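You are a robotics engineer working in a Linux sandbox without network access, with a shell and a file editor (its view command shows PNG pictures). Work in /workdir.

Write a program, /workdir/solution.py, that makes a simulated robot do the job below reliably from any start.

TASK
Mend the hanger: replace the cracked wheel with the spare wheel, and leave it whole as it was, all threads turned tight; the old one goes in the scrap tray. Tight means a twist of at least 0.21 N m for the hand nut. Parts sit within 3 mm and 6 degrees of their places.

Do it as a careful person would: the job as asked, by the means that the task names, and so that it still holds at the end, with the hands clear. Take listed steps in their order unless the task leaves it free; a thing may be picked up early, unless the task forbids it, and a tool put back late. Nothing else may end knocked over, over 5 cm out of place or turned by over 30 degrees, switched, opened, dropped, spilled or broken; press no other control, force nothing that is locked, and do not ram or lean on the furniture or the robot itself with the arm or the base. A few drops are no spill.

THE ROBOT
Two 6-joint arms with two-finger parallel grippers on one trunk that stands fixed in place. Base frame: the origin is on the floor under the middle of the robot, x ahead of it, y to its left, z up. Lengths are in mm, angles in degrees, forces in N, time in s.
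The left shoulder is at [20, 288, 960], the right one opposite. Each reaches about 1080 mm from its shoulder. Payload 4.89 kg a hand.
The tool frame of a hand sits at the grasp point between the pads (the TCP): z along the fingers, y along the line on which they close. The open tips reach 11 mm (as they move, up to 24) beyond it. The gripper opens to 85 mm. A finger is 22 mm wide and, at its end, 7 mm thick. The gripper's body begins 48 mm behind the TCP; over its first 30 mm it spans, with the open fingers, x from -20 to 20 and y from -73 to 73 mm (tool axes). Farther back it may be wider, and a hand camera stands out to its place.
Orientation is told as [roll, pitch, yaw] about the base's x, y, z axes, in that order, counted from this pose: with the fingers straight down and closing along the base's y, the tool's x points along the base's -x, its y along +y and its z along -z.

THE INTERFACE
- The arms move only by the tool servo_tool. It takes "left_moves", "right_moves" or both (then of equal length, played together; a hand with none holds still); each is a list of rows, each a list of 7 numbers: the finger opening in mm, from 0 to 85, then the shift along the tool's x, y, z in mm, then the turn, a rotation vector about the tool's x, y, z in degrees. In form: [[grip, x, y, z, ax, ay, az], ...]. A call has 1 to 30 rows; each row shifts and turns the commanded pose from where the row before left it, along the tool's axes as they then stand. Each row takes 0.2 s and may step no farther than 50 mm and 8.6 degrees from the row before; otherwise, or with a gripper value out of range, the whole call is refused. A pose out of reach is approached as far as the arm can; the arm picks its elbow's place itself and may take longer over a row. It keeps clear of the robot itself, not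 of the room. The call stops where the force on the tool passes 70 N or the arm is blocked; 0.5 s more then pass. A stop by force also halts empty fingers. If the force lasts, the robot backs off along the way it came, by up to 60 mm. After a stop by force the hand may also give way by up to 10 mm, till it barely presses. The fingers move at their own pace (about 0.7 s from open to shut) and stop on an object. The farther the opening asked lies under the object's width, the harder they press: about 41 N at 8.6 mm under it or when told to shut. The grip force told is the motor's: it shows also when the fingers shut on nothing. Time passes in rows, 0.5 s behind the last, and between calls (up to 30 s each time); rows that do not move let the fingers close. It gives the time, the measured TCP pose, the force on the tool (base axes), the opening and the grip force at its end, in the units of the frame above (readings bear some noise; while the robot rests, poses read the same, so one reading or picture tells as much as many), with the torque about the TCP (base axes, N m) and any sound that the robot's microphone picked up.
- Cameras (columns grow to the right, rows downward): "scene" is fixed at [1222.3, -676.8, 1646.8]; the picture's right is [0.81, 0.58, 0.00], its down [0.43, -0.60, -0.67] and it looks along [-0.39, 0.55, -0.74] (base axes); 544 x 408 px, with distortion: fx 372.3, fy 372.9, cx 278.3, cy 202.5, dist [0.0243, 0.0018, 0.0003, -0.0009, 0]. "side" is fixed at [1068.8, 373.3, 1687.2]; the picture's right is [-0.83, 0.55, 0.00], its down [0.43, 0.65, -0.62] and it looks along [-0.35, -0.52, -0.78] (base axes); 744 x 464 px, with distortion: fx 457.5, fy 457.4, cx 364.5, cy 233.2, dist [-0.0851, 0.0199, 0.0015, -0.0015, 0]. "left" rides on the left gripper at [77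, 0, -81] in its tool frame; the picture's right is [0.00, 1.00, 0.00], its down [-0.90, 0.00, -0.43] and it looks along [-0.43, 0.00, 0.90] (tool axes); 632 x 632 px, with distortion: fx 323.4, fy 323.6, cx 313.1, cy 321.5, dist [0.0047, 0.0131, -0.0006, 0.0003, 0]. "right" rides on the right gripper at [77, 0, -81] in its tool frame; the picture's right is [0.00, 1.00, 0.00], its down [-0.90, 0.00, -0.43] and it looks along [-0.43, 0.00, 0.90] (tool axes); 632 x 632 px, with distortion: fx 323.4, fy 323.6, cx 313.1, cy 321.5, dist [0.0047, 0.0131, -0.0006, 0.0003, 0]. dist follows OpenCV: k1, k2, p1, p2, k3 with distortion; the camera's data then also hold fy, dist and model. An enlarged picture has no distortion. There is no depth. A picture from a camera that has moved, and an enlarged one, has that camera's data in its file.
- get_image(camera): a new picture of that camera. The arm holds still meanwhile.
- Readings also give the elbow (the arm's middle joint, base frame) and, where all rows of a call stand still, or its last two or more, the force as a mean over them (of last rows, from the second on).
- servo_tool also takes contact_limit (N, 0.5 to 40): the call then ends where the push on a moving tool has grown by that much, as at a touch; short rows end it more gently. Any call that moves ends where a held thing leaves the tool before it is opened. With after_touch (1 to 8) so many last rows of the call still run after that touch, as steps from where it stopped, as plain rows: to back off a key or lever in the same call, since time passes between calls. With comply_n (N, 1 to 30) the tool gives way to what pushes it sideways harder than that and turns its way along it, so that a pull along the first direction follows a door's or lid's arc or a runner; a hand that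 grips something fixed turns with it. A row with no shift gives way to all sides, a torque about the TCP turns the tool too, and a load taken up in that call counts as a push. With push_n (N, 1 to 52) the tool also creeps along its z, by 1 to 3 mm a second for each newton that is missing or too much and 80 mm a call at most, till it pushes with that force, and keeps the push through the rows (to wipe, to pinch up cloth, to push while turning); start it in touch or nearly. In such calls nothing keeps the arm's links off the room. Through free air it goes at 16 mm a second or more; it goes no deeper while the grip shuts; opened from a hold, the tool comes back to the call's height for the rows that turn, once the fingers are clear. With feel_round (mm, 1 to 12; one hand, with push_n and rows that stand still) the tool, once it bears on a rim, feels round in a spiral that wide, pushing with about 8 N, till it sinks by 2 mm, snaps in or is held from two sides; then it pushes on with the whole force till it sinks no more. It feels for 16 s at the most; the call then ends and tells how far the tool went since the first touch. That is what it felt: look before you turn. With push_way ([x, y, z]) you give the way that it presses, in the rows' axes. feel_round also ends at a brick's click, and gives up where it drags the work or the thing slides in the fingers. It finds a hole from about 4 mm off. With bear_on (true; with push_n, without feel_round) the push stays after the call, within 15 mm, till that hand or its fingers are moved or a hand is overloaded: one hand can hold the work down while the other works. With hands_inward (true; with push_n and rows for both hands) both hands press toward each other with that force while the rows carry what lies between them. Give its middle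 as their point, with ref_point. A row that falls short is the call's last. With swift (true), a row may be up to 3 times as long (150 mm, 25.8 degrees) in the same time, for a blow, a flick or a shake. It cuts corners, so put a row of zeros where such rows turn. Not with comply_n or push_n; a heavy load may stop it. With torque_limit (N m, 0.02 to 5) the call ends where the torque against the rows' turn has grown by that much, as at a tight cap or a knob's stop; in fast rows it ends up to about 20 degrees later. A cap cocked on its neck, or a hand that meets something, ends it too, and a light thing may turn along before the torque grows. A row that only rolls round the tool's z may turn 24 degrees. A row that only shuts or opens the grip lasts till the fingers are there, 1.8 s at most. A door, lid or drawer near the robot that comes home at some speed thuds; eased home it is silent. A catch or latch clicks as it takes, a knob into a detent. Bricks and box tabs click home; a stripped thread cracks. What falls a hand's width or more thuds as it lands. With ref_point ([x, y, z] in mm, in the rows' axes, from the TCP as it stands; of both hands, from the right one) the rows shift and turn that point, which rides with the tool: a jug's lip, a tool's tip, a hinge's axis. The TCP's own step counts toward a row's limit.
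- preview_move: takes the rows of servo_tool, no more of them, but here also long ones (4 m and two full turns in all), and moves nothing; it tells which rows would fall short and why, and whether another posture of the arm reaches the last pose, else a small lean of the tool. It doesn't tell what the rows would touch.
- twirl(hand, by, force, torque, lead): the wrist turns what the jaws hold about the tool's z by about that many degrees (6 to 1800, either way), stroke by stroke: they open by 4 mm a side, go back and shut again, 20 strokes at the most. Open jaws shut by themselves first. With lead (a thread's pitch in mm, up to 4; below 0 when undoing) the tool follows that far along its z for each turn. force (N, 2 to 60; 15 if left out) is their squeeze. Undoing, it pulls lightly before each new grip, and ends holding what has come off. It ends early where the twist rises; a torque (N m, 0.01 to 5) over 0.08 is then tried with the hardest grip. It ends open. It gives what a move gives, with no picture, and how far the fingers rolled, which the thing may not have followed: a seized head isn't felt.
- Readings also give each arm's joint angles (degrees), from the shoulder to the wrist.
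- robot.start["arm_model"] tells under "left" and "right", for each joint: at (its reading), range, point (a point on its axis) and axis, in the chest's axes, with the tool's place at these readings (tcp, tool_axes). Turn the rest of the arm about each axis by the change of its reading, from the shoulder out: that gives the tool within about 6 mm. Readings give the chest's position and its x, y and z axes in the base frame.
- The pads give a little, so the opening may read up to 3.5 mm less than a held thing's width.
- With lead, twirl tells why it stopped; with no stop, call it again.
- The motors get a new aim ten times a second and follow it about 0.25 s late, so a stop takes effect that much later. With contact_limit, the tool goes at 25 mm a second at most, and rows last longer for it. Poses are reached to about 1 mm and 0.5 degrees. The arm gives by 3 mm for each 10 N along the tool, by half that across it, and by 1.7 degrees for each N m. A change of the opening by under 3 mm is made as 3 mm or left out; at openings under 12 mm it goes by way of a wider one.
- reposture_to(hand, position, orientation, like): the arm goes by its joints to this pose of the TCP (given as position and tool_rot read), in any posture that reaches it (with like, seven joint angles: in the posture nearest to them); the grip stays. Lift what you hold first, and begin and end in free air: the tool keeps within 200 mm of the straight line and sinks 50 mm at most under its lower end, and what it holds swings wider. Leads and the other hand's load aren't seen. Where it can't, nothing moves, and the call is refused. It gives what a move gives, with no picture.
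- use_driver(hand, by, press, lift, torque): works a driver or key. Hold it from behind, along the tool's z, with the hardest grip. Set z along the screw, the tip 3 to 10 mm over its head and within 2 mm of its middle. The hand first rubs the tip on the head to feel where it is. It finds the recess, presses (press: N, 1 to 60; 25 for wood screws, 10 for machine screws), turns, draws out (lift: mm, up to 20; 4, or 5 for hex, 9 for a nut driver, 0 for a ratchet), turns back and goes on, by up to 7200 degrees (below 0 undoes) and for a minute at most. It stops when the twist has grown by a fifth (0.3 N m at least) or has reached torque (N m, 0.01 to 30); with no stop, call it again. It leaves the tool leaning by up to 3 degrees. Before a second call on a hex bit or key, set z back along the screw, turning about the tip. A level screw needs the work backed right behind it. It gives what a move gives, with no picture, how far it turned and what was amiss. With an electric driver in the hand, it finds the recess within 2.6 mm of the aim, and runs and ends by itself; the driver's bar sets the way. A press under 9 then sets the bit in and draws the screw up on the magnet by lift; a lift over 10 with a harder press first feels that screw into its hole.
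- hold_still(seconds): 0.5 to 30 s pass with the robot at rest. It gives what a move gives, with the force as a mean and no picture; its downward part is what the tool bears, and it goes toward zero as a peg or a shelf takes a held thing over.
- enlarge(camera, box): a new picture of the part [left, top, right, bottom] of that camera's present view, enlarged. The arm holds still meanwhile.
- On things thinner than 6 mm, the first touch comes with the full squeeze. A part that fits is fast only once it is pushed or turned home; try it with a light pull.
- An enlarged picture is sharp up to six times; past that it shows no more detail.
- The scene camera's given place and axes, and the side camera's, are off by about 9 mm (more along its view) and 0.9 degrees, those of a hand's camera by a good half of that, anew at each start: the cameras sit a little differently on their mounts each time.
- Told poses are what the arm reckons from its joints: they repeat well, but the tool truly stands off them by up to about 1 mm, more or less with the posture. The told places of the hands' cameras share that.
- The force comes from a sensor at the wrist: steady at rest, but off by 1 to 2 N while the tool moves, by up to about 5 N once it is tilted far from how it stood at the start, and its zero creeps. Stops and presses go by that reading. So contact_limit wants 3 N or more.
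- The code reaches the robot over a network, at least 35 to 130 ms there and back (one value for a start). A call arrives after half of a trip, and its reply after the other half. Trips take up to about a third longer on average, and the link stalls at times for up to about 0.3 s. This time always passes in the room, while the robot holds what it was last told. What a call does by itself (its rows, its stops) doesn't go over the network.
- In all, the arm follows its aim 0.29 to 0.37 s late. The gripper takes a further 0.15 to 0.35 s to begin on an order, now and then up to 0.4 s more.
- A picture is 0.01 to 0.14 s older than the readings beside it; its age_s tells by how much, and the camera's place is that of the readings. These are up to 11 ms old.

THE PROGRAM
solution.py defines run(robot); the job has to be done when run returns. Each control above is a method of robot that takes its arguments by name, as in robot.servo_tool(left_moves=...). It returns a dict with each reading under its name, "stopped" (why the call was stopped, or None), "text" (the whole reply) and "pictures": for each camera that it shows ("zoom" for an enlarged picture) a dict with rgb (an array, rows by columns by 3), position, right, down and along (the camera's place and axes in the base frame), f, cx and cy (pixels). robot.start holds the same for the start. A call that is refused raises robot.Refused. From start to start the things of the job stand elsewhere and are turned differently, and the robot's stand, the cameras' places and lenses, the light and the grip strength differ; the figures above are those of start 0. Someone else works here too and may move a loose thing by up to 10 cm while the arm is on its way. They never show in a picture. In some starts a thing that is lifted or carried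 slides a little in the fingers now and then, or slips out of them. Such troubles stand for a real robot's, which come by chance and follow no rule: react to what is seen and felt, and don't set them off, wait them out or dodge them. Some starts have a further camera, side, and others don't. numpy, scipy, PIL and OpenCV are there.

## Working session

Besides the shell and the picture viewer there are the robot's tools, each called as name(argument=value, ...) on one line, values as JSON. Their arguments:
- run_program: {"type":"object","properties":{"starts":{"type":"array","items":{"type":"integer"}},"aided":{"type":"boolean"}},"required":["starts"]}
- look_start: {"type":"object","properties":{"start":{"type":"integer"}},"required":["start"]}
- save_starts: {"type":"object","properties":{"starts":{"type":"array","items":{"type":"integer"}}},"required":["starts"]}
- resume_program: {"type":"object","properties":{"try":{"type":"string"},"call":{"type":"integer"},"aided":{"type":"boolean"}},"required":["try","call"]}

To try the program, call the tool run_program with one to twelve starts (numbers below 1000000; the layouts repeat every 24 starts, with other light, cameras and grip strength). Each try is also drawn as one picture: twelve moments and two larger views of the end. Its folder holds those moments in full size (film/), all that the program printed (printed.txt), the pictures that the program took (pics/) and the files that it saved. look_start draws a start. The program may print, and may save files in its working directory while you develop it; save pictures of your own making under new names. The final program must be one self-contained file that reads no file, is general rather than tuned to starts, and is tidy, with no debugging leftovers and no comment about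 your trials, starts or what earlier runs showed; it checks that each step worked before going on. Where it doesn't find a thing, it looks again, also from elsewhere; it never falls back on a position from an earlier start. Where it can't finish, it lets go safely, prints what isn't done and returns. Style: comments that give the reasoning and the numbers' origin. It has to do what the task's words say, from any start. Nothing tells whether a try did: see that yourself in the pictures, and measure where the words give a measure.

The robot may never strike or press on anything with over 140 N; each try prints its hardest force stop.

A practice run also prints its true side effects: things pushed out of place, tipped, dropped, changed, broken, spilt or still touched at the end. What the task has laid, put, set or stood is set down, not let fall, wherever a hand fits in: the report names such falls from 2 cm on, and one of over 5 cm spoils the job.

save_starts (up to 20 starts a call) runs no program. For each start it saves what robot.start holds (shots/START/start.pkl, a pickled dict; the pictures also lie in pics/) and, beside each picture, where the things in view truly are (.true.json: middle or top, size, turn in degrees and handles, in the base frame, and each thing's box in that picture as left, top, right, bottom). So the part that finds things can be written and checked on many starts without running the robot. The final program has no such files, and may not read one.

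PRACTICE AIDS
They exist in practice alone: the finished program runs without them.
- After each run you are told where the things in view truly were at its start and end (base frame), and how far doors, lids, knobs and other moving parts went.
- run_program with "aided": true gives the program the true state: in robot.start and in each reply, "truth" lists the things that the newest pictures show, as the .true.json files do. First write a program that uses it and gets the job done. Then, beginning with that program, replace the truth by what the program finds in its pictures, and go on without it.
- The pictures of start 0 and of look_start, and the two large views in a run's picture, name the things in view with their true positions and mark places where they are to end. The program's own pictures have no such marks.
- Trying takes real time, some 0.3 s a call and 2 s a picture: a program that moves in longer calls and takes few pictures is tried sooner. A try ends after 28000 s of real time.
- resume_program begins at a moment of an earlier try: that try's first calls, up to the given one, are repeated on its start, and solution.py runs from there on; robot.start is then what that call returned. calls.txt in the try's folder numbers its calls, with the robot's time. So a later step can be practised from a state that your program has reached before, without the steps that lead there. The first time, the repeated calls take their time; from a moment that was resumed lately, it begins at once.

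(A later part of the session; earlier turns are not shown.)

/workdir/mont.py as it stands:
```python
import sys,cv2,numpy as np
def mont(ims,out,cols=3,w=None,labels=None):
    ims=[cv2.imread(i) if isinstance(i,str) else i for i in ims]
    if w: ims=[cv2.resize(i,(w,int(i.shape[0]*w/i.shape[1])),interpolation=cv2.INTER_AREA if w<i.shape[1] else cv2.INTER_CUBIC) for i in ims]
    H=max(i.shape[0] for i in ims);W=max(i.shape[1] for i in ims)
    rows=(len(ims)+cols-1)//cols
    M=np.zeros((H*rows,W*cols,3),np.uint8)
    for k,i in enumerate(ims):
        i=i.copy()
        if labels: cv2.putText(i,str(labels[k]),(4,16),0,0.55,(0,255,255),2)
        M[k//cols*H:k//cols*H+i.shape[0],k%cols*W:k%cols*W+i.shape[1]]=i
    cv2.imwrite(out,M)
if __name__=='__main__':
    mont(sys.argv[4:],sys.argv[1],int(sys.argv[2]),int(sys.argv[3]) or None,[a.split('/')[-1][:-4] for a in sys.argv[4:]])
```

View /tmp/a.png

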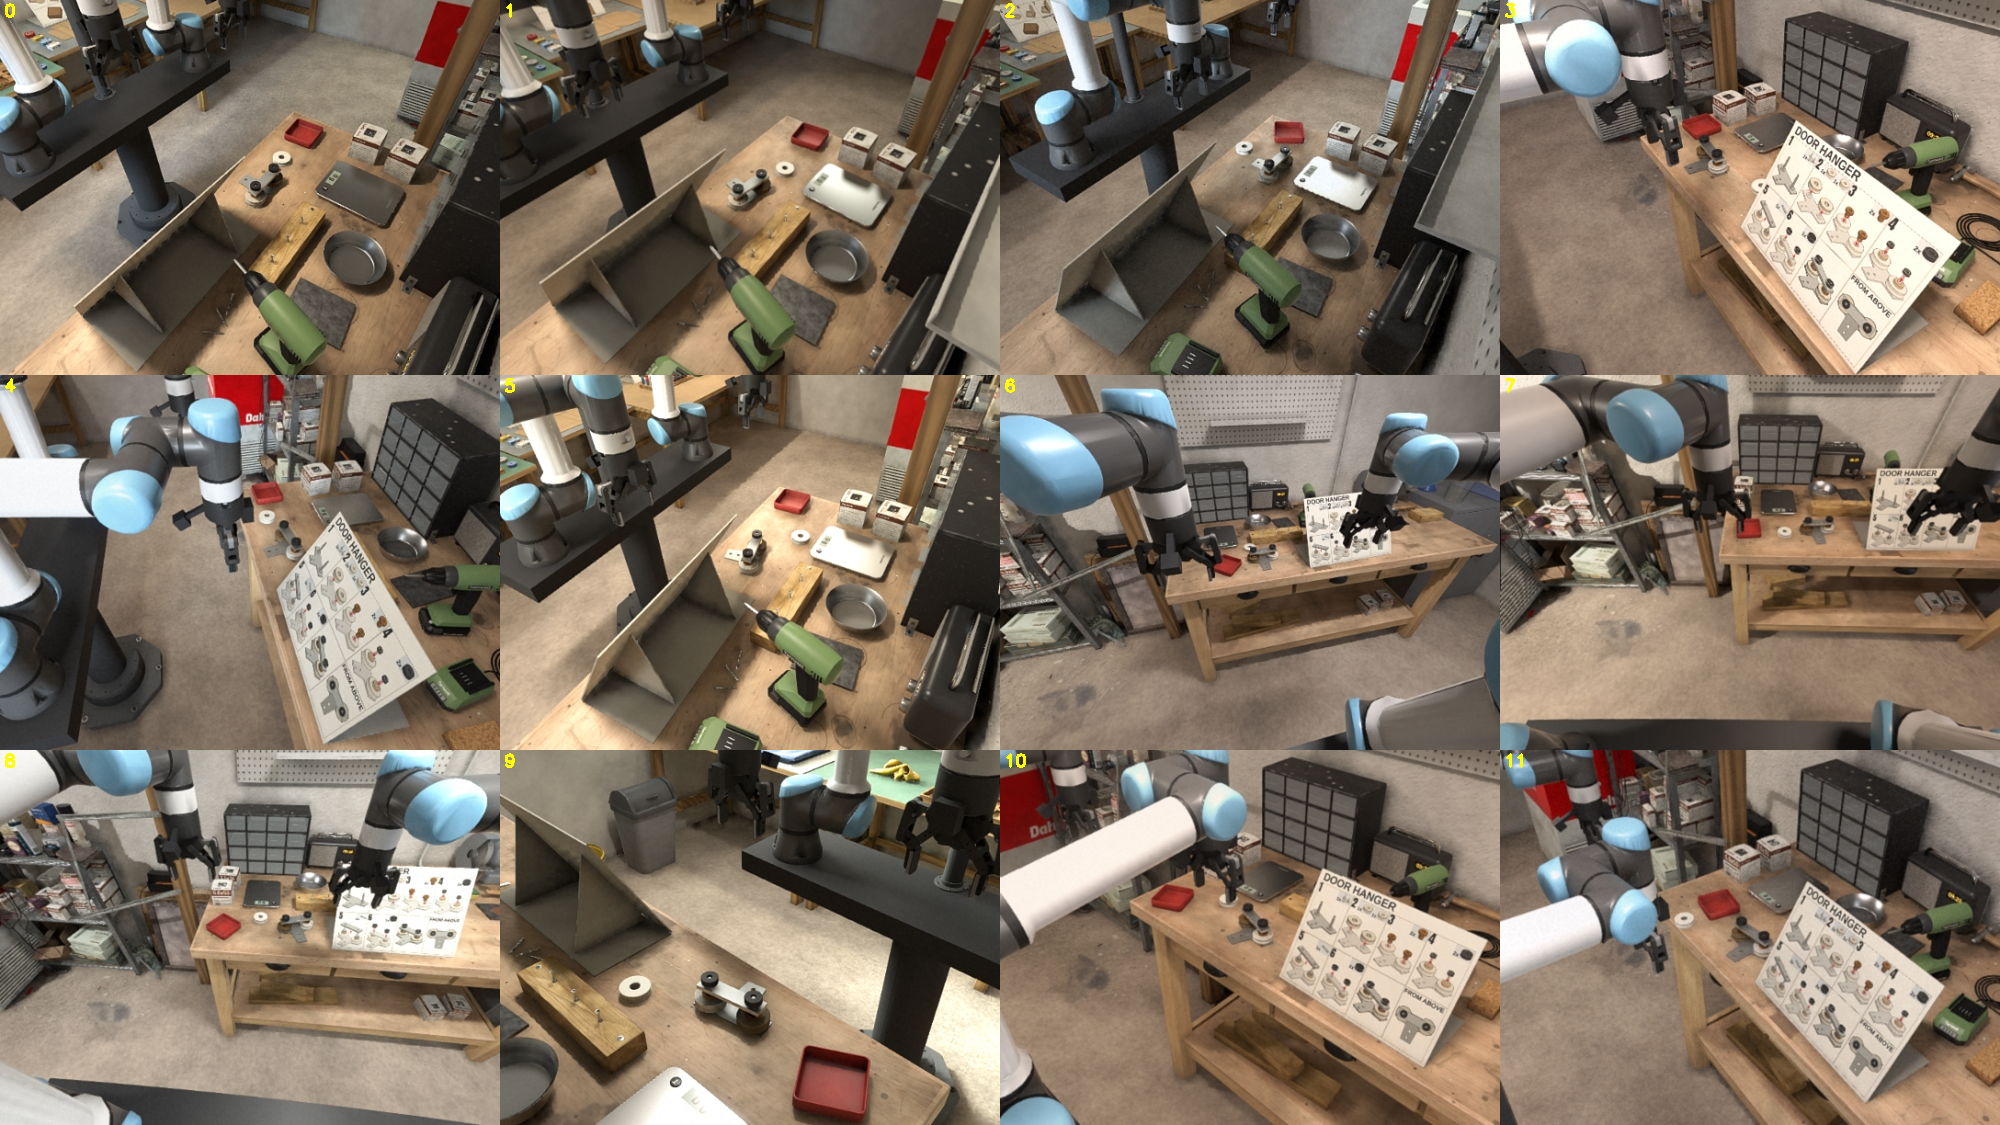

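View /tmp/b.png

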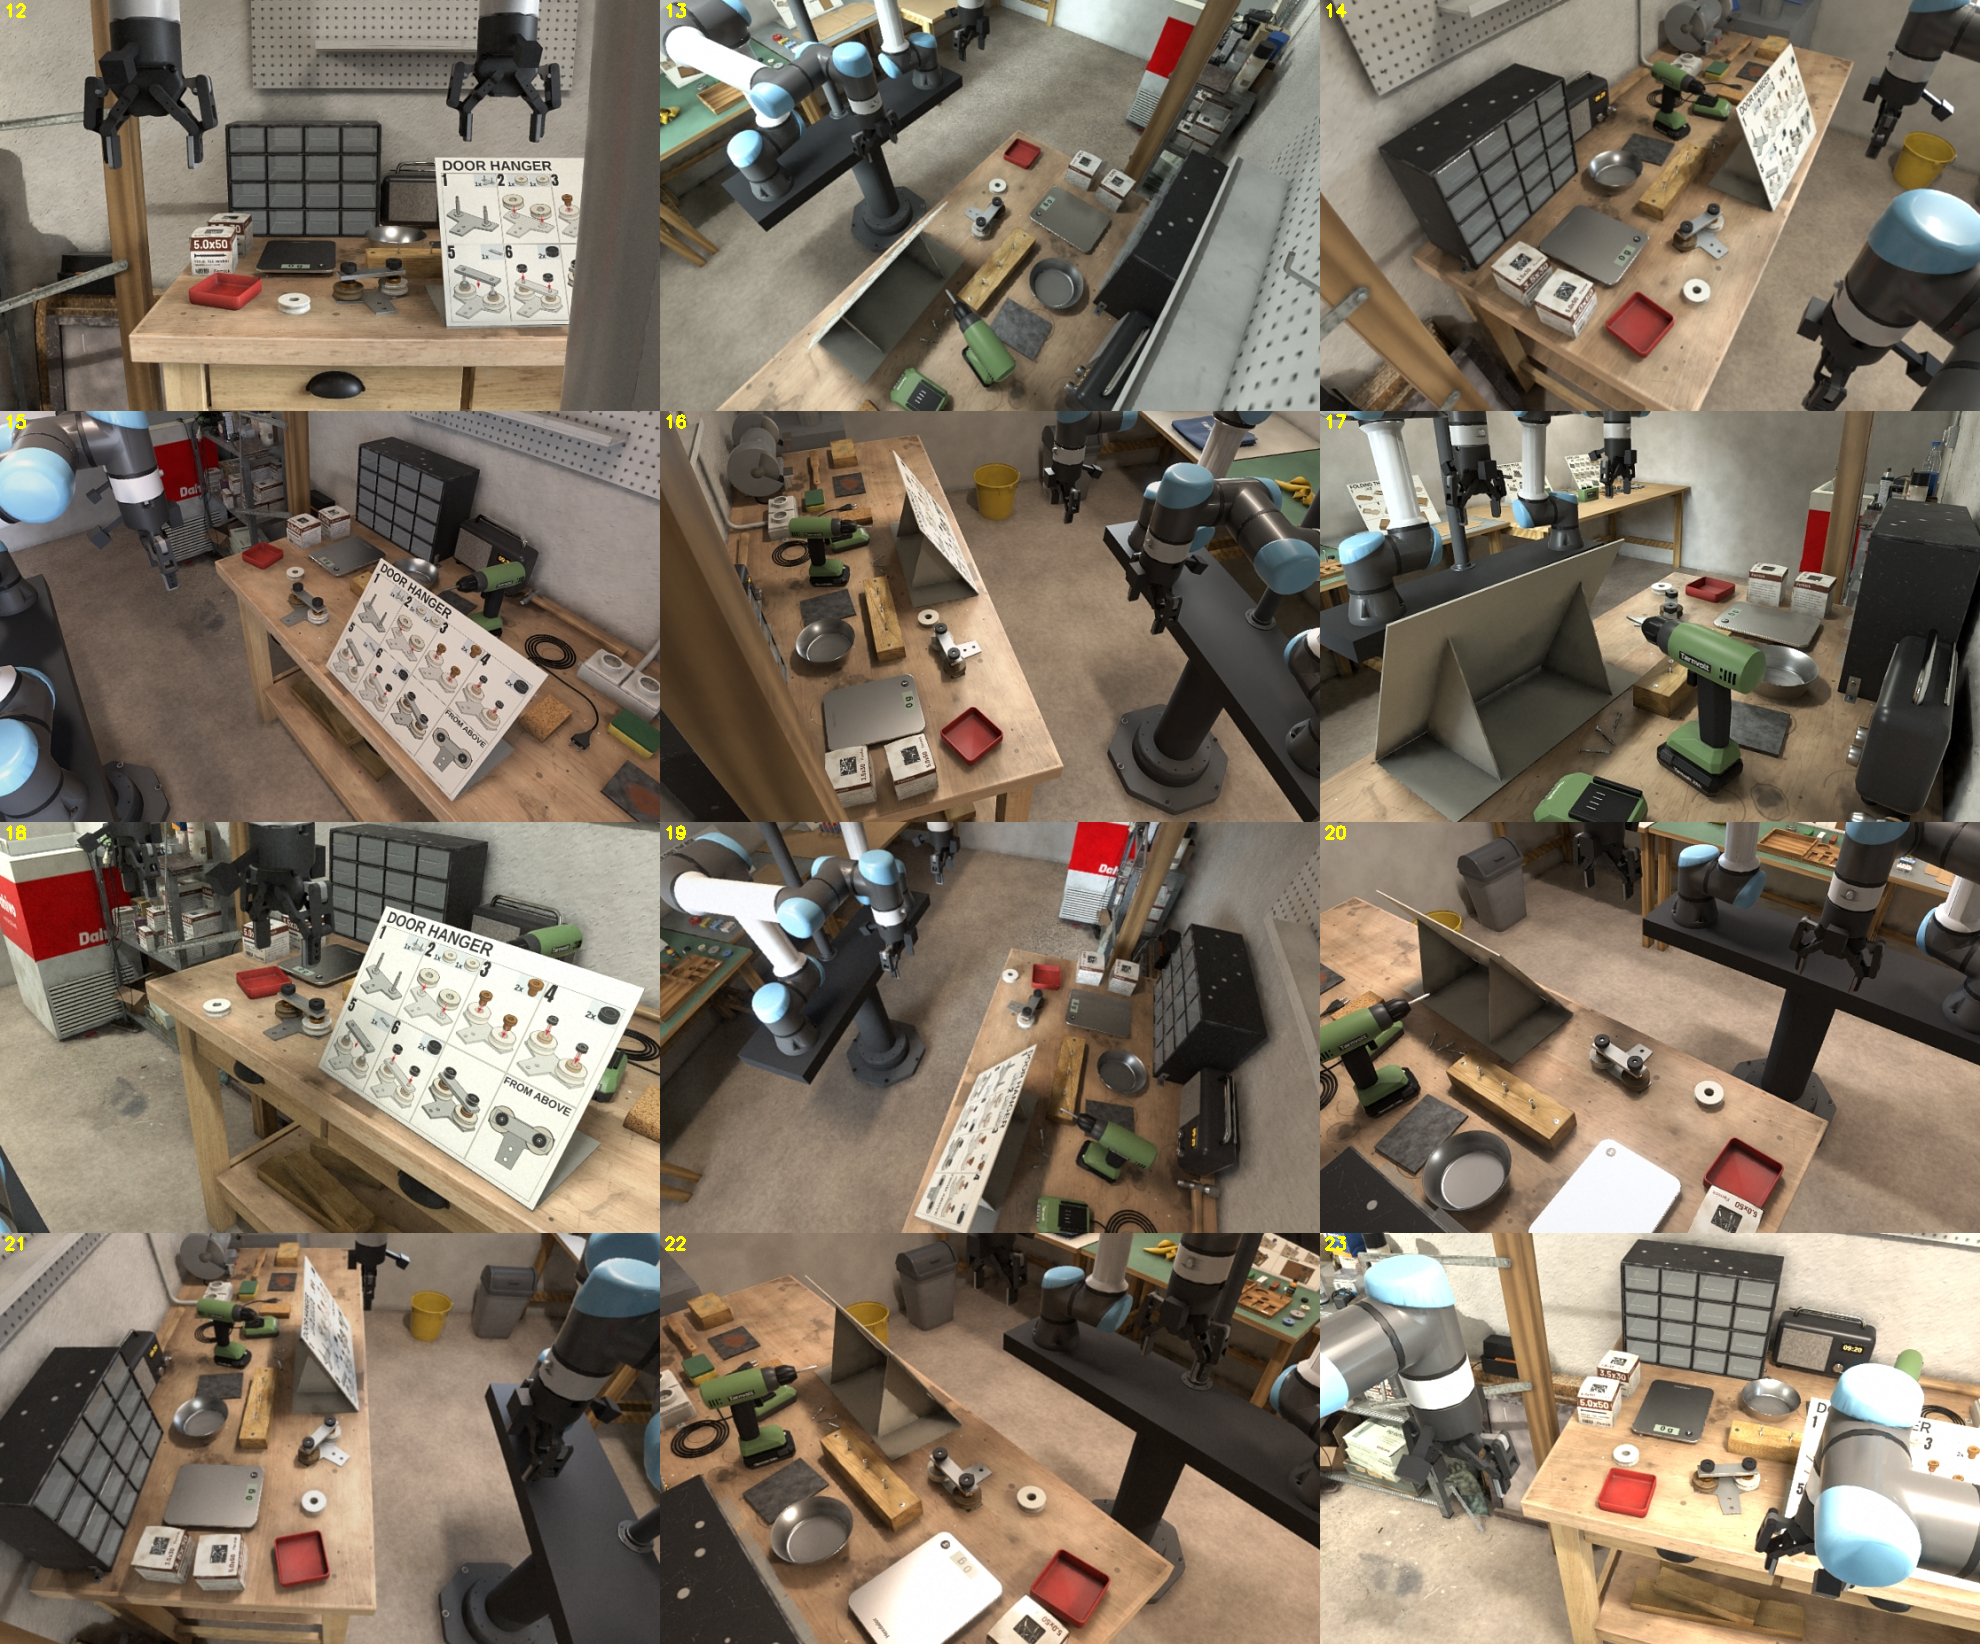

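```bash
cd /workdir; cat > lib0.py <<'E'
import numpy as np, cv2, math
from scipy.spatial.transform import Rotation as Rot
DOWN=np.diag([-1.,1.,-1.])
def rot_of(rpy): return Rot.from_euler('xyz',rpy,degrees=True).as_matrix()@DOWN
class Bot:
    def __init__(s,robot):
        s.r=robot; s.last=dict(robot.start)
    def call(s,name,**k):
        o=getattr(s.r,name)(**k)
        s.last.update(o); return o
    def pose(s,h): return np.array(s.last[h+'_position'],float),rot_of(s.last[h+'_tool_rot'])
    def rows(s,h,p,R,grip,step=40,ang=8,start=None):
        p0,R0=start or s.pose(h)
        rv=Rot.from_matrix(R0.T@R).as_rotvec(degrees=True)
        d=np.array(p,float)-p0
        n=max(1,math.ceil(np.linalg.norm(d)/step),math.ceil(np.linalg.norm(rv)/ang))
        out=[]
        for i in range(n):
            Ri=R0@Rot.from_rotvec(rv*i/n,degrees=True).as_matrix()
            out.append([float(grip),*map(float,Ri.T@d/n),*map(float,rv/n)])
        return out
    def go(s,h,p,rpy,grip,step=40,quiet=False,**k):
        rows=s.rows(h,p,rot_of(rpy),grip,step)
        for i in range(0,len(rows),30):
            o=s.call('servo_tool',**{h+'_moves':rows[i:i+30]},**k)
            if o['stopped']: break
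        if not quiet: s.show(h,'go %s'%np.round(p,1))
        return o
    def show(s,h,tag=''):
        l=s.last
        print(tag,'t',l['t'],l[h+'_position'],l[h+'_tool_rot'],'F',l[h+'_force'],'T',l[h+'_torque'],'w',l[h+'_width'],l[h+'_gripper_force'],l['stopped'])
    def pic(s,h): return s.call('get_image',camera=h)['pictures'][h]
    def zoom(s,h,box): return s.call('enlarge',camera=h,box=[int(b) for b in box])['pictures']['zoom']
def proj(c,P):
    d=np.atleast_2d(P)-c['position']
    z=d@c['along']
    return np.stack([c['cx']+c['f']*(d@c['right'])/z,c['cy']+c['f']*(d@c['down'])/z],-1)
E
cat lib0.py > solution.py; cat >> solution.py <<'E'
def run(robot):
    b=Bot(robot)
    print(robot.start.get('truth'))
    print([a for a in dir(robot) if not a.startswith('_')])
    o=b.go('right',[560,-447,1200],[0,-50,0],85)
    print(o['text'], o.keys(), o['pictures'].keys())
    c=b.pic('right')
    u=proj(c,[807,-447,993])[0]
    z=b.zoom('right',[u[0]-230,u[1]-170,u[0],u[1]+170])
    print({k:(v if k!='rgb' else v.shape) for k,v in z.items()})
    z=b.zoom('right',[u[0],u[1]-170,u[0]+230,u[1]+170])
    b.go('right',[450,-447,1250],[0,0,0],85)
    H=np.array([830,-103,900.])
    for p,rpy in [([830,-103,1100],[0,0,0]),([830,-103,980],[0,0,0]),([900,-103,1050],[0,25,0]),([750,-103,980],[0,-50,0])]:
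        b.go('left',p,rpy,85)
        c=b.pic('left')
        u=proj(c,H)[0]; d=np.linalg.norm(H-c['position']); r=95*c['f']/d
        z=b.zoom('left',[max(0,u[0]-r),max(0,u[1]-r),min(631,u[0]+r),min(631,u[1]+r)])
        print({k:(v if k!='rgb' else v.shape) for k,v in z.items()})
    print(b.last['truth'])
E
```

```text
(no output)
```

run_program(starts=[0], aided=true)

```text
start 0: the program ran to its end; ended at 11 s after 17 calls; force stops 0; side effects: none; picture: runs/003_start0/film.png
truly, at the start (base frame, mm): hanger frame middle [796.0, -103.0, 892.0], turned -91.0 degrees; spare wheel middle [799.0, 37.0, 869.0], turned 69.0 degrees; bronze bush middle [831.0, -58.0, 881.0], turned -91.0 degrees; wheel middle [829.0, -148.0, 877.0], turned -91.0 degrees; bronze bush middle [829.0, -148.0, 881.0], turned -91.0 degrees; side plate middle [830.0, -103.0, 907.0], turned -91.0 degrees; hand nut middle [831.0, -58.0, 920.0], turned -91.0 degrees; hand nut middle [829.0, -148.0, 920.0], turned -91.0 degrees; cracked wheel middle [831.0, -58.0, 877.0], turned -91.0 degrees; scrap tray top [796.0, 186.0, 864.0], turned -87.0 degrees; scrap tray middle [796.0, 186.0, 874.0], turned -87.0 degrees; door hanger leaflet middle [807.0, -447.0, 993.0], turned -91.0 degrees
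truly, at the end (base frame, mm): hanger frame middle [796.0, -103.0, 892.0], turned -91.0 degrees; spare wheel middle [799.0, 37.0, 869.0], turned 69.0 degrees; bronze bush middle [831.0, -58.0, 881.0], turned -91.0 degrees; black collar middle [831.0, -58.0, 899.0], turned -91.0 degrees; wheel middle [829.0, -148.0, 877.0], turned -91.0 degrees; bronze bush middle [829.0, -148.0, 881.0], turned -91.0 degrees; black collar middle [829.0, -148.0, 899.0], turned -91.0 degrees; side plate middle [830.0, -103.0, 907.0], turned -91.0 degrees; hand nut middle [831.0, -58.0, 920.0], turned -91.0 degrees; hand nut middle [829.0, -148.0, 920.0], turned -91.0 degrees; cracked wheel middle [831.0, -58.0, 877.0], turned -91.0 degrees; scrap tray top [796.0, 186.0, 864.0], turned -87.0 degrees; left started screw middle [995.0, -170.0, 917.0], slid to 0.0 (shut 0.0, open 22.0); kitchen scale tare button middle [979.0, -5.0, 879.0], slid to -0.0 (shut 0.0, open 2.0); middle started screw middle [995.0, -240.0, 917.0], slid to 0.0 (shut 0.0, open 22.0); scrap tray middle [796.0, 186.0, 874.0], turned -87.0 degrees
truly, parts that move: kitchen scale tare button slides from 0 (shut) to 2 (open) mm: -0 at the start, -0 to -0 on the way, -0 at the end; left started screw slides from 0 (shut) to 22 (open) mm: 0 at the start, 0 to 0 on the way, 0 at the end; right started screw slides from 0 (shut) to 22 (open) mm: 0 at the start, 0 to 0 on the way, 0 at the end; middle started screw slides from 0 (shut) to 22 (open) mm: 0 at the start, 0 to 0 on the way, 0 at the end
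5, -102.1,  973.8]), 'right': array([ 7.0e-04,  1.0e+00, -3.8e-03]), 'down': array([0.2537, 0.0034, 0.9673]), 'along': array([ 0.9673, -0.0017, -0.2537]), 'f': 682.4, 'cx': 318.4, 'cy': 393.2, 'age_s': 0.032, 'rgb': (632, 632, 3)}
[{'name': 'hanger frame', 'centre': [796.0, -103.0, 892.0], 'size': [144.0, 103.0, 65.0], 'yaw': -91.0, 'tilt': 0, 'foot_top_z': [860.0, 925.0]}, {'name': 'spare wheel', 'centre': [799.0, 37.0, 869.0], 'size': [58.0, 58.0, 18.0], 'yaw': 69.0, 'tilt': 0, 'foot_top_z': [860.0, 878.0]}, {'name': 'bronze bush', 'centre': [831.0, -58.0, 881.0], 'size': [30.0, 30.0, 26.0], 'yaw': -91.0, 'tilt': 0, 'foot_top_z': [868.0, 894.0]}, {'name': 'black collar', 'centre': [831.0, -58.0, 899.0], 'size': [22.0, 22.0, 9.0], 'yaw': -91.0, 'tilt': 0, 'foot_top_z': [894.0, 903.0]}, {'name': 'wheel', 'centre': [829.0, -148.0, 877.0], 'size': [58.0, 58.0, 18.0], 'yaw': -91.0, 'tilt': 0, 'foot_top_z': [868.0, 886.0]}, {'name': 'bronze bush', 'centre': [829.0, -148.0, 881.0], 'size': [30.0, 30.0, 26.0], 'yaw': -91.0, 'tilt': 0, 'foot_top_z': [868.0, 894.0]}, {'name': 'black collar', 'centre': [829.0, -148.0, 899.0], 'size': [22.0, 22.0, 9.0], 'yaw': -91.0, 'tilt': 0, 'foot_top_z': [894.0, 903.0]}, {'name': 'side plate', 'centre': [830.0, -103.0, 907.0], 'size': [128.0, 30.0, 8.0], 'yaw': -91.0, 'tilt': 0, 'foot_top_z': [903.0, 911.0]}, {'name': 'hand nut', 'centre': [831.0, -58.0, 920.0], 'size': [30.0, 30.0, 17.0], 'yaw': -91.0, 'tilt': 0, 'foot_top_z': [911.0, 928.0]}, {'name': 'hand nut', 'centre': [829.0, -148.0, 920.0], 'size': [30.0, 30.0, 17.0], 'yaw': -91.0, 'tilt': 0, 'foot_top_z': [911.0, 928.0]}, {'name': 'cracked wheel', 'centre': [831.0, -58.0, 877.0], 'size': [58.0, 58.0, 18.0], 'yaw': -91.0, 'tilt': 0, 'foot_top_z': [868.0, 886.0]}, {'name': 'scrap tray',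 'top': [796.0, 186.0, 864.0], 'size': [99.0, 99.0], 'yaw': -87.0}, {'name': 'left started screw', 'centre': [995.0, -170.0, 917.0], 'moves': 'slides', 'axis': [0.0, 0.0, -1.0], 'now': 0.0, 'shut_open': [0.0, 22.0]}, {'name': 'kitchen scale tare button', 'centre': [979.0, -5.0, 879.0], 'handles': [[979.0, -5.0, 881.0]], 'moves': 'slides', 'axis': [0.0, 0.0, -1.0], 'now': -0.0, 'shut_open': [0.0, 2.0]}, {'name': 'middle started screw', 'centre': [995.0, -240.0, 917.0], 'moves': 'slides', 'axis': [0.0, 0.0, -1.0], 'now': 0.0, 'shut_open': [0.0, 22.0]}, {'name': 'scrap tray', 'centre': [796.0, 186.0, 874.0], 'size': [105.0, 105.0, 28.0], 'yaw': -87.0, 'tilt': 0, 'foot_top_z': [860.0, 888.0]}]
```

```bash
cd /workdir; ls -R runs/003_start0; cut -c1-900 runs/003_start0/printed.txt | sed -n 2,40p | head -c 5000; cat runs/003_start0/calls.txt | cut -c1-200
```

```text
runs/003_start0:
calls.txt
film
film.png
pics
printed.txt
solution.py

runs/003_start0/film:
00_0s.png
01_0s.png
02_0s.png
03_7s.png
04_7s.png
05_7s.png
06_7s.png
07_7s.png
08_7s.png
09_11s.png
10_11s.png
11_11s.png

runs/003_start0/pics:
000_left.json
000_left.png
000_right.json
000_right.png
000_scene.json
000_scene.png
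000_side.json
000_side.png
002_right.json
002_right.png
003_zoom.json
003_zoom.png
004_zoom.json
004_zoom.png
008_left.json
008_left.png
009_zoom.json
009_zoom.png
011_left.json
011_left.png
012_zoom.json
012_zoom.png
014_left.json
014_left.png
015_zoom.json
015_zoom.png
017_left.json
017_left.png
018_zoom.json
018_zoom.png
['Refused', 'start']
go [ 560 -447 1200] t 2.1 [560.0, -447.0, 1200.3] [0.2, -50.0, 0.1] F [1.3, -1.4, 0.7] T [0.11, 0.18, 0.15] w 85.3 0.0 None
t: 2.1
left_position: [544.3, 132.7, 1159.5]
left_tool_rot: [-0.1, 0.0, 0.0]
left_force: [-0.6, -1.0, 0.7]
left_torque: [0.13, -0.07, 0.02]
left_width: 85.3
left_gripper_force: 0.0
left_joint angles: [16.9, 7.5, 0.0, 79.6, 87.1, 90.0, 16.9]
left_elbow: [111.1, 397.0, 1380.8]
right_position: [560.0, -447.0, 1200.3]
right_tool_rot: [0.2, -50.0, 0.1]
right_force: [1.3, -1.4, 0.7]
right_torque: [0.11, 0.18, 0.15]
right_width: 85.3
right_gripper_force: 0.0
right_joint angles: [-30.2, -23.6, 0.0, 123.2, 145.3, 67.1, -20.6]
right_elbow: [-83.8, -328.0, 1348.8]
right joints allow a turn about the tool's z of: [190.0, -150.0]
chest position: [-0.0, -0.0, 959.9]
chest axes: [[1.0, -0.0001, 0.0], [0.0001, 1.0, 0.0], [0.0, 0.0, 1.0]] dict_keys(['stopped', 'text', 't', 'left_position', 'left_tool_rot', 'left_force', 'left_torque', 'left_width', 'left_gripper_force', 'left_joint angles', 'left_elbow', 'right_position', 'right_tool_rot', 'right_force', 'right_torque', 'right_width', 'right_gripper_force', 'right_joint angles', 'right_elbow', "right joints allow a turn about the tool's z of", 'chest position', 'chest axes', 'truth', 'pictures']) dict_keys([])
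{'position': array([ 448.3, -447.7, 1194.2]), 'right': array([-0.0029,  1.    ,  0.002 ]), 'down': array([ 0.2532, -0.0012,  0.9674]), 'along': array([ 0.9674,  0.0034, -0.2532]), 'f': 605.6, 'cx': 532.1, 'cy': 471.9, 'age_s': 0.034, 'rgb': (632, 632, 3)}
go [ 450 -447 1250] t 4.4 [449.1, -445.8, 1250.4] [0.0, -0.1, -0.3] F [0.2, 0.9, 0.7] T [-0.13, 0.02, 0.03] w 85.3 0.0 None
go [ 830 -103 1100] t 6.8 [748.1, -36.0, 1116.8] [-0.2, -0.2, -0.1] F [-1.2, -0.7, 0.9] T [0.12, -0.14, -0.02] w 85.3 0.1 None
{'position': array([ 671.1,  -34.6, 1198.1]), 'right': array([ 0.001 ,  1.    , -0.0028]), 'down': array([9.019e-01, 3.000e-04, 4.319e-01]), 'along': array([ 0.4319, -0.003 , -0.9019]), 'f': 1149.6, 'cx': 546.9, 'cy': 267.9, 'age_s': 0.017, 'rgb': (632, 632, 3)}
go [ 830 -103  980] t 7.8 [756.9, -43.5, 1097.3] [-0.3, -0.4, -0.1] F [-1.0, -0.6, 0.3] T [0.06, -0.12, 0.0] w 85.3 0.1 None
{'position': array([ 680. ,  -42.1, 1178.1]), 'right': array([ 0.0016,  1.    , -0.0045]), 'down': array([9.004e-01, 5.000e-04, 4.350e-01]), 'along': array([ 0.435 , -0.0047, -0.9004]), 'f': 1071.1, 'cx': 517.9, 'cy': 269.5, 'age_s': 0.02, 'rgb': (632, 632, 3)}
go [ 900 -103 1050] t 8.8 [757.2, -43.5, 1096.9] [-0.3, -0.4, -0.1] F [-0.6, -0.7, 1.1] T [0.09, -0.06, -0.01] w 85.3 0.1 None
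{'position': array([ 679.8,  -42. , 1178.4]), 'right': array([ 0.0016,  1.    , -0.0049]), 'down': array([9.002e-01, 7.000e-04, 4.355e-01]), 'along': array([ 0.4355, -0.005 , -0.9001]), 'f': 1071.1, 'cx': 517.9, 'cy': 269.5, 'age_s': 0.024, 'rgb': (632, 632, 3)}
go [ 750 -103  980] t 11.0 [750.8, -102.8, 980.1] [-0.3, -49.9, 0.2] F [-1.8, -2.0, 1.3] T [0.24, -0.07, 0.23] w 85.3 0.1 None
{'position': array([ 638.5, -102.1,  973.8]), 'right': array([ 7.0e-04,  1.0e+00, -3.8e-03]), 'down': array([0.2537, 0.0034, 0.9673]), 'along': array([ 0.9673, -0.0017, -0.2537]), 'f': 682.4, 'cx': 318.4, 'cy': 393.2, 'age_s': 0.032, 'rgb': (632, 632, 3)}
[{'name': 'hanger frame', 'centre': [796.0, -103.0, 892.0], 'size': [144.0, 103.0, 65.0], 'yaw': -91.0, 'tilt': 0, 'foot_top_z': [860.0, 925.0]}, {'name': 'spare wheel', 'centre': [799.0, 37.0, 869.0], 'size': [58.0, 58.0, 18.0], 'yaw': 69.0, 'tilt': 0, 'foot_top_z': [860.0, 878.0]}, {'name': 'bronze bush', 'centre': [831.0, -58.0, 881.0], 'size': [30.0, 30.0, 26.0], 'yaw': -91.0, 'tilt': 0, 'foot_top_z': [868.0, 894.0]}, {'name': 'black collar', 'centre': [831.0, -58.0, 899.0], 'size': [22.0, 22.0, 9.0], 'yaw': -91.0, 'tilt': 0, 'foot_top_z': [894.0, 903.0]}, {'name': 'wheel', 'centre': [829.0, -148.0, 877.0], 'size': [58.0, 58.0, 18.0], 'yaw': -91.0, 'tilt': 0, 'foot_top_z': [868.0, 886.0]}, {'name': 'bronze bush', 'centre': [829.0, -148.0, 881.0], 'size': [30.0, 30.0, 26.0], 'yaw': -91.0, 'tilt': 0, 'foot_top_z': [868.0, 894.0]}, {'name': 'black collar', 'centre': [829.0, -148.0, 899.
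1 2.1 s servo_tool
2 2.1 s get_image
3 2.2 s enlarge
4 2.2 s enlarge
5 4.4 s servo_tool
6 6.8 s servo_tool
7 6.9 s get_image
8 7.0 s enlarge
9 7.8 s servo_tool
10 7.8 s get_image
11 7.9 s enlarge
12 8.8 s servo_tool
13 8.8 s get_image
14 8.8 s enlarge
15 11.0 s servo_tool
16 11.0 s get_image
17 11.1 s enlarge
```

```bash
cd /workdir; P=runs/003_start0/pics; python3 mont.py /tmp/a.png 2 0 $P/003_zoom.png $P/004_zoom.png $P/012_zoom.png $P/018_zoom.png; python3 -c "
import cv2
cv2.imwrite('/tmp/a.png',cv2.imread('/tmp/a.png')[::-1,::-1])"
```

```text
(no output)
```

View /tmp/a.png

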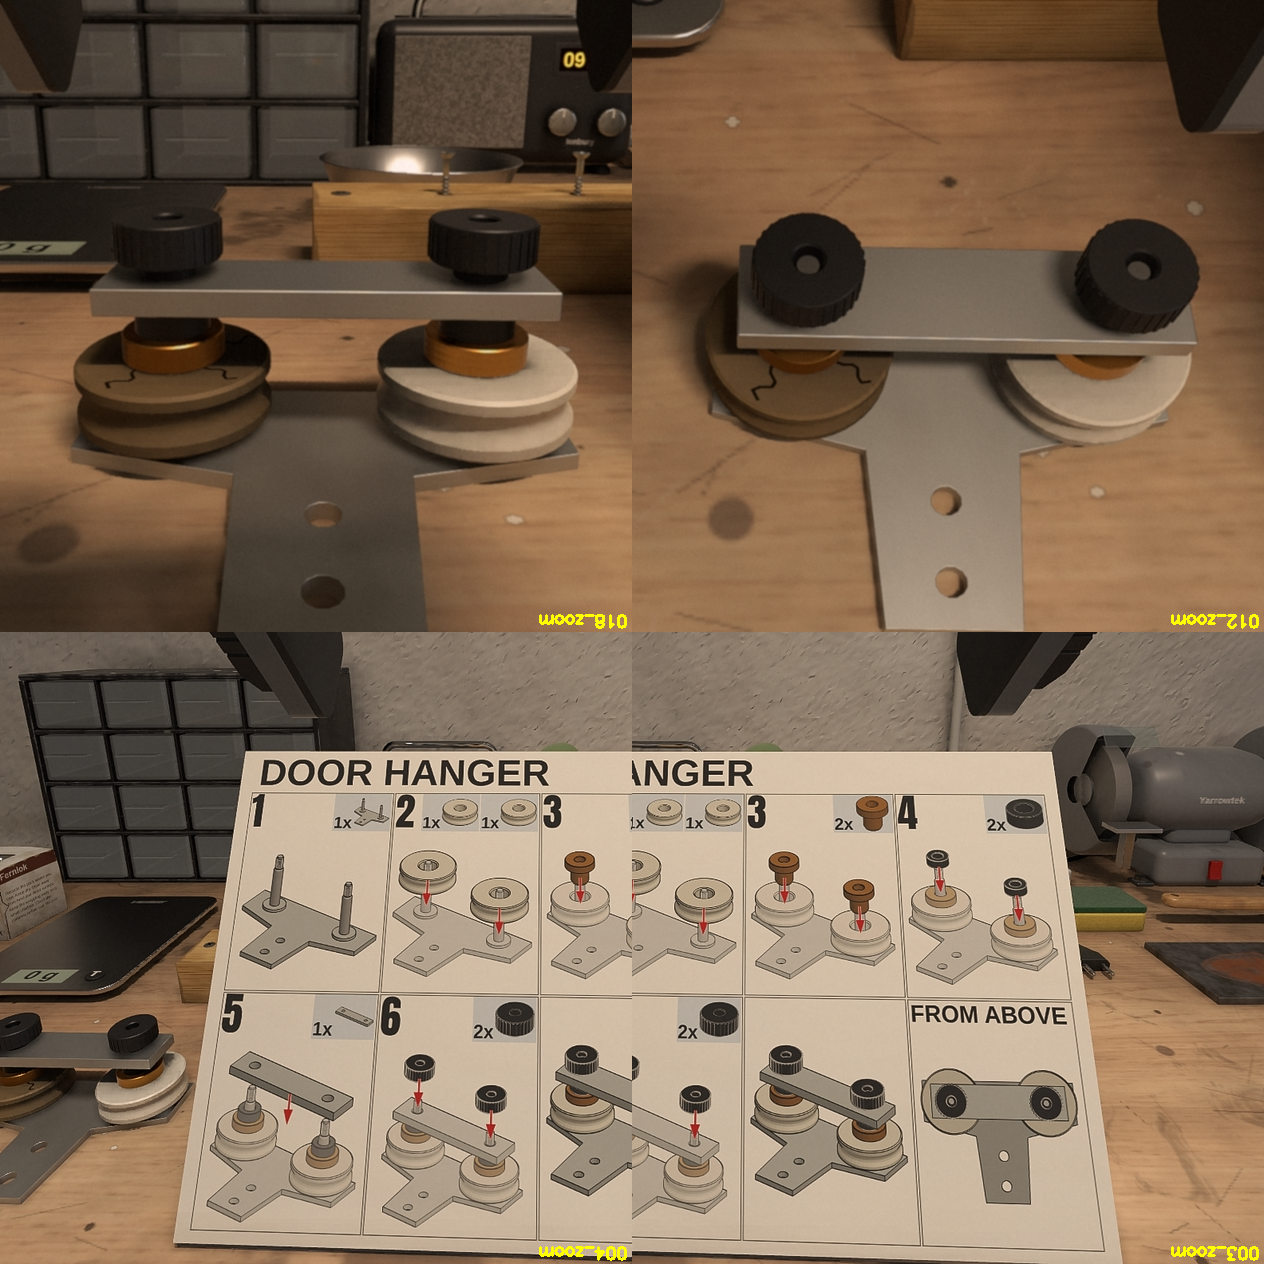

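```bash
cd /workdir; cat lib0.py > solution.py; cat >> solution.py <<'E'
def run(robot):
    b=Bot(robot)
    h='right'
    b.go('left',[500,300,1160],[0,0,0],85)
    b.go(h,[650,-100,1100],[0,0,0],85)
    b.go(h,[740,-10,950],[0,0,0],85)
    for w in (85,70,58,40,30,22,0):
        b.go(h,[735,-10,895],[0,0,0],w,quiet=True)
        b.call('servo_tool',right_moves=[[w,0,0,0,0,0,0]]*3)
        o=b.go(h,[735,-10,865],[0,0,0],w,step=1.5,contact_limit=4)
    print(o['text'][:300])
    b.go(h,[735,-10,990],[0,0,0],50)
    b.go(h,[831,-58,990],[0,0,0],50)
    b.pic(h)
    b.go(h,[831,-58,940],[0,0,0],50)
    b.pic(h)
    for i in range(2):
        o=b.call('twirl',hand=h,by=-360,force=20,lead=-1.25)
        print([l for l in o['text'].split('\n') if not l.startswith(('left','chest'))])
        b.pic(h)
        print([(t['name'],t['centre'],t['yaw']) for t in b.last['truth'] if t['name'] in('hand nut','hanger frame')])
E
```

```text
(no output)
```

run_program(starts=[0], aided=true)

```text
start 0: the program ran to its end; ended at 128 s after 33 calls; force stops 0; side effects: none; picture: runs/004_start0/film.png
truly, at the start (base frame, mm): hanger frame middle [796.0, -103.0, 892.0], turned -91.0 degrees; spare wheel middle [799.0, 37.0, 869.0], turned 69.0 degrees; bronze bush middle [831.0, -58.0, 881.0], turned -91.0 degrees; wheel middle [829.0, -148.0, 877.0], turned -91.0 degrees; bronze bush middle [829.0, -148.0, 881.0], turned -91.0 degrees; side plate middle [830.0, -103.0, 907.0], turned -91.0 degrees; hand nut middle [831.0, -58.0, 920.0], turned -91.0 degrees; hand nut middle [829.0, -148.0, 920.0], turned -91.0 degrees; cracked wheel middle [831.0, -58.0, 877.0], turned -91.0 degrees; scrap tray top [796.0, 186.0, 864.0], turned -87.0 degrees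; scrap tray middle [796.0, 186.0, 874.0], turned -87.0 degrees; door hanger leaflet middle [807.0, -447.0, 993.0], turned -91.0 degrees
truly, at the end (base frame, mm): hanger frame middle [797.0, -103.0, 892.0], turned -91.0 degrees; spare wheel middle [799.0, 37.0, 869.0], turned 69.0 degrees; bronze bush middle [831.0, -58.0, 881.0], turned -91.0 degrees; wheel middle [830.0, -149.0, 877.0], turned -91.0 degrees; bronze bush middle [830.0, -148.0, 881.0], turned -91.0 degrees; side plate middle [830.0, -104.0, 907.0], turned -91.0 degrees; hand nut middle [831.0, -58.0, 922.0], turned -91.0 degrees; hand nut middle [830.0, -148.0, 920.0], turned -91.0 degrees; cracked wheel middle [831.0, -59.0, 877.0], turned -91.0 degrees; scrap tray top [796.0, 186.0, 864.0], turned -87.0 degrees; kitchen scale tare button middle [979.0, -5.0, 879.0], slid to -0.0 (shut 0.0, open 2.0); left started screw middle [995.0, -170.0, 917.0], slid to 0.0 (shut 0.0, open 22.0); scrap tray middle [796.0, 186.0, 874.0], turned -87.0 degrees; kitchen scale middle [1065.0, 50.0, 869.0], turned -90.0 degrees; left workbench drawer middle [979.0, -37.0, 720.0], slid to 0.0 (shut 0.0, open 515.0); right started screw middle [995.0, -310.0, 917.0], slid to 0.0 (shut 0.0, open 22.0)
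truly, parts that move: left started screw slides from 0 (shut) to 22 (open) mm: 0 at the start, 0 to 0 on the way, 0 at the end; kitchen scale tare button slides from 0 (shut) to 2 (open) mm: -0 at the start, -0 to -0 on the way, -0 at the end; right started screw slides from 0 (shut) to 22 (open) mm: 0 at the start, 0 to 0 on the way, 0 at the end; left workbench drawer slides from 0 (shut) to 515 (open) mm: 0 at the start, 0 to 0 on the way, 0 at the end
-0.1] F [-0.1, 0.8, 1.3] T [-0.11, -0.01, 0.02] w 30.4 0.0 stopped in row 10 (right hand): the force on the tool changed by as much as was asked; the commanded pose now lies on the row's line, as far along as the tool got
go [735 -10 865] t 40.7 [734.8, -10.0, 883.6] [0.0, 0.0, 0.3] F [1.1, 0.3, 0.9] T [-0.04, 0.16, 0.01] w 22.5 0.1 stopped in row 12 (right hand): the force on the tool changed by as much as was asked; the commanded pose now lies on the row's line, as far along as the tool got
go [735 -10 865] t 46.1 [735.2, -9.9, 883.4] [0.0, 0.0, -0.2] F [0.8, -0.1, 0.9] T [0.02, 0.09, 0.02] w 0.0 31.8 stopped in row 11 (right hand): the force on the tool changed by as much as was asked; the commanded pose now lies on the row's line, as far along as the tool got
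t: 46.1
left_position: [499.6, 300.4, 1159.3]
left_tool_rot: [0.0, 0.0, 0.0]
left_force: [-1.6, -0.8, 1.0]
left_torque: [0.15, -0.19, 0.0]
left_width: 85.3
left_gripper_force: 0.1
left_joint angles: [-1.9, -7.6, 0.0, 94.7, 87.1, 90.0, -1.9]
left_elbow: [4.0, 411.0, 1381.0]
right_position: [735.2, -9
go [735 -10 990] t 47.4 [734.6, -10.0, 989.4] [0.1, -0.1, -0.2] F [0.7, 0.6, 0.0] T [-0.07, 0.09, 0.01] w 50.0 0.0 None
go [831 -58 990] t 48.6 [831.2, -58.0, 990.3] [0.1, 0.0, 0.3] F [0.1, 0.8, 0.1] T [-0.12, 0.0, 0.02] w 50.0 0.0 None
go [831 -58 940] t 49.7 [831.2, -57.7, 940.8] [-0.4, -0.1, -0.2] F [-0.3, 0.0, 1.0] T [0.04, -0.06, 0.03] w 50.0 0.1 None
['t: 87.6', 'right_position: [830.9, -58.0, 941.9]', 'right_tool_rot: [-1.0, 0.0, 0.2]', 'right_force: [-0.3, 0.3, 0.3]', 'right_mean force: [-0.4, 0.23, 0.29]', 'right_torque: [-0.01, -0.02, 0.01]', 'right_width: 44.7', 'right_gripper_force: 0.1', 'right_joint angles: [16.4, 55.7, 0.0, 36.5, 92.0, 90.9, 16.2]', 'right_elbow: [395.0, -314.2, 1200.1]', 'fingers rolled: -360.0', 'strokes: 4']
[('hanger frame', [797.0, -103.0, 892.0], -91.0), ('hand nut', [831.0, -58.0, 921.0], -91.0), ('hand nut', [830.0, -148.0, 920.0], -91.0)]
['t: 127.6', 'right_position: [830.7, -58.3, 942.9]', 'right_tool_rot: [-0.9, -0.1, 0.2]', 'right_force: [0.4, 0.7, 0.9]', 'right_mean force: [0.43, 0.51, 0.9]', 'right_torque: [-0.08, 0.08, -0.01]', 'right_width: 44.7', 'right_gripper_force: 0.0', 'right_joint angles: [16.3, 55.6, 0.0, 36.6, 92.0, 90.9, 16.2]', 'right_elbow: [394.0, -314.8, 1199.9]', 'fingers rolled: -360.0', 'strokes: 4']
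[('hanger frame', [797.0, -103.0, 892.0], -91.0), ('hand nut', [831.0, -58.0, 922.0], -91.0), ('hand nut', [830.0, -148.0, 920.0], -91.0)]
```

```bash
cd /workdir; cut -c1-130 runs/004_start0/printed.txt | sed -n 4,10p; P=runs/004_start0/pics; python3 mont.py /tmp/a.png 2 0 $(ls $P/0[1-9]*_right.png)
```

```text
go [735 -10 865] t 11.8 [735.6, -9.7, 870.3] [0.1, -0.1, -0.1] F [0.3, -0.3, 1.4] T [-0.01, 0.06, 0.03] w 85.3 0.0 stopped in row 
go [735 -10 865] t 18.2 [734.6, -10.1, 875.6] [0.0, 0.0, -0.1] F [0.2, -0.3, 1.3] T [0.02, 0.01, 0.02] w 70.3 0.1 stopped in row 1
go [735 -10 865] t 24.2 [734.7, -10.0, 878.7] [0.0, 0.0, -0.1] F [0.4, -0.1, 0.7] T [0.01, 0.05, 0.03] w 58.4 0.2 stopped in row 1
go [735 -10 865] t 29.9 [735.9, -10.4, 881.8] [0.0, 0.1, -0.1] F [0.2, 0.4, 0.6] T [-0.04, 0.03, 0.03] w 40.3 0.0 stopped in row 1
go [735 -10 865] t 35.1 [734.6, -9.8, 882.8] [0.0, 0.1, -0.1] F [-0.1, 0.8, 1.3] T [-0.11, -0.01, 0.02] w 30.4 0.0 stopped in row 
go [735 -10 865] t 40.7 [734.8, -10.0, 883.6] [0.0, 0.0, 0.3] F [1.1, 0.3, 0.9] T [-0.04, 0.16, 0.01] w 22.5 0.1 stopped in row 12
go [735 -10 865] t 46.1 [735.2, -9.9, 883.4] [0.0, 0.0, -0.2] F [0.8, -0.1, 0.9] T [0.02, 0.09, 0.02] w 0.0 31.8 stopped in row 11
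```

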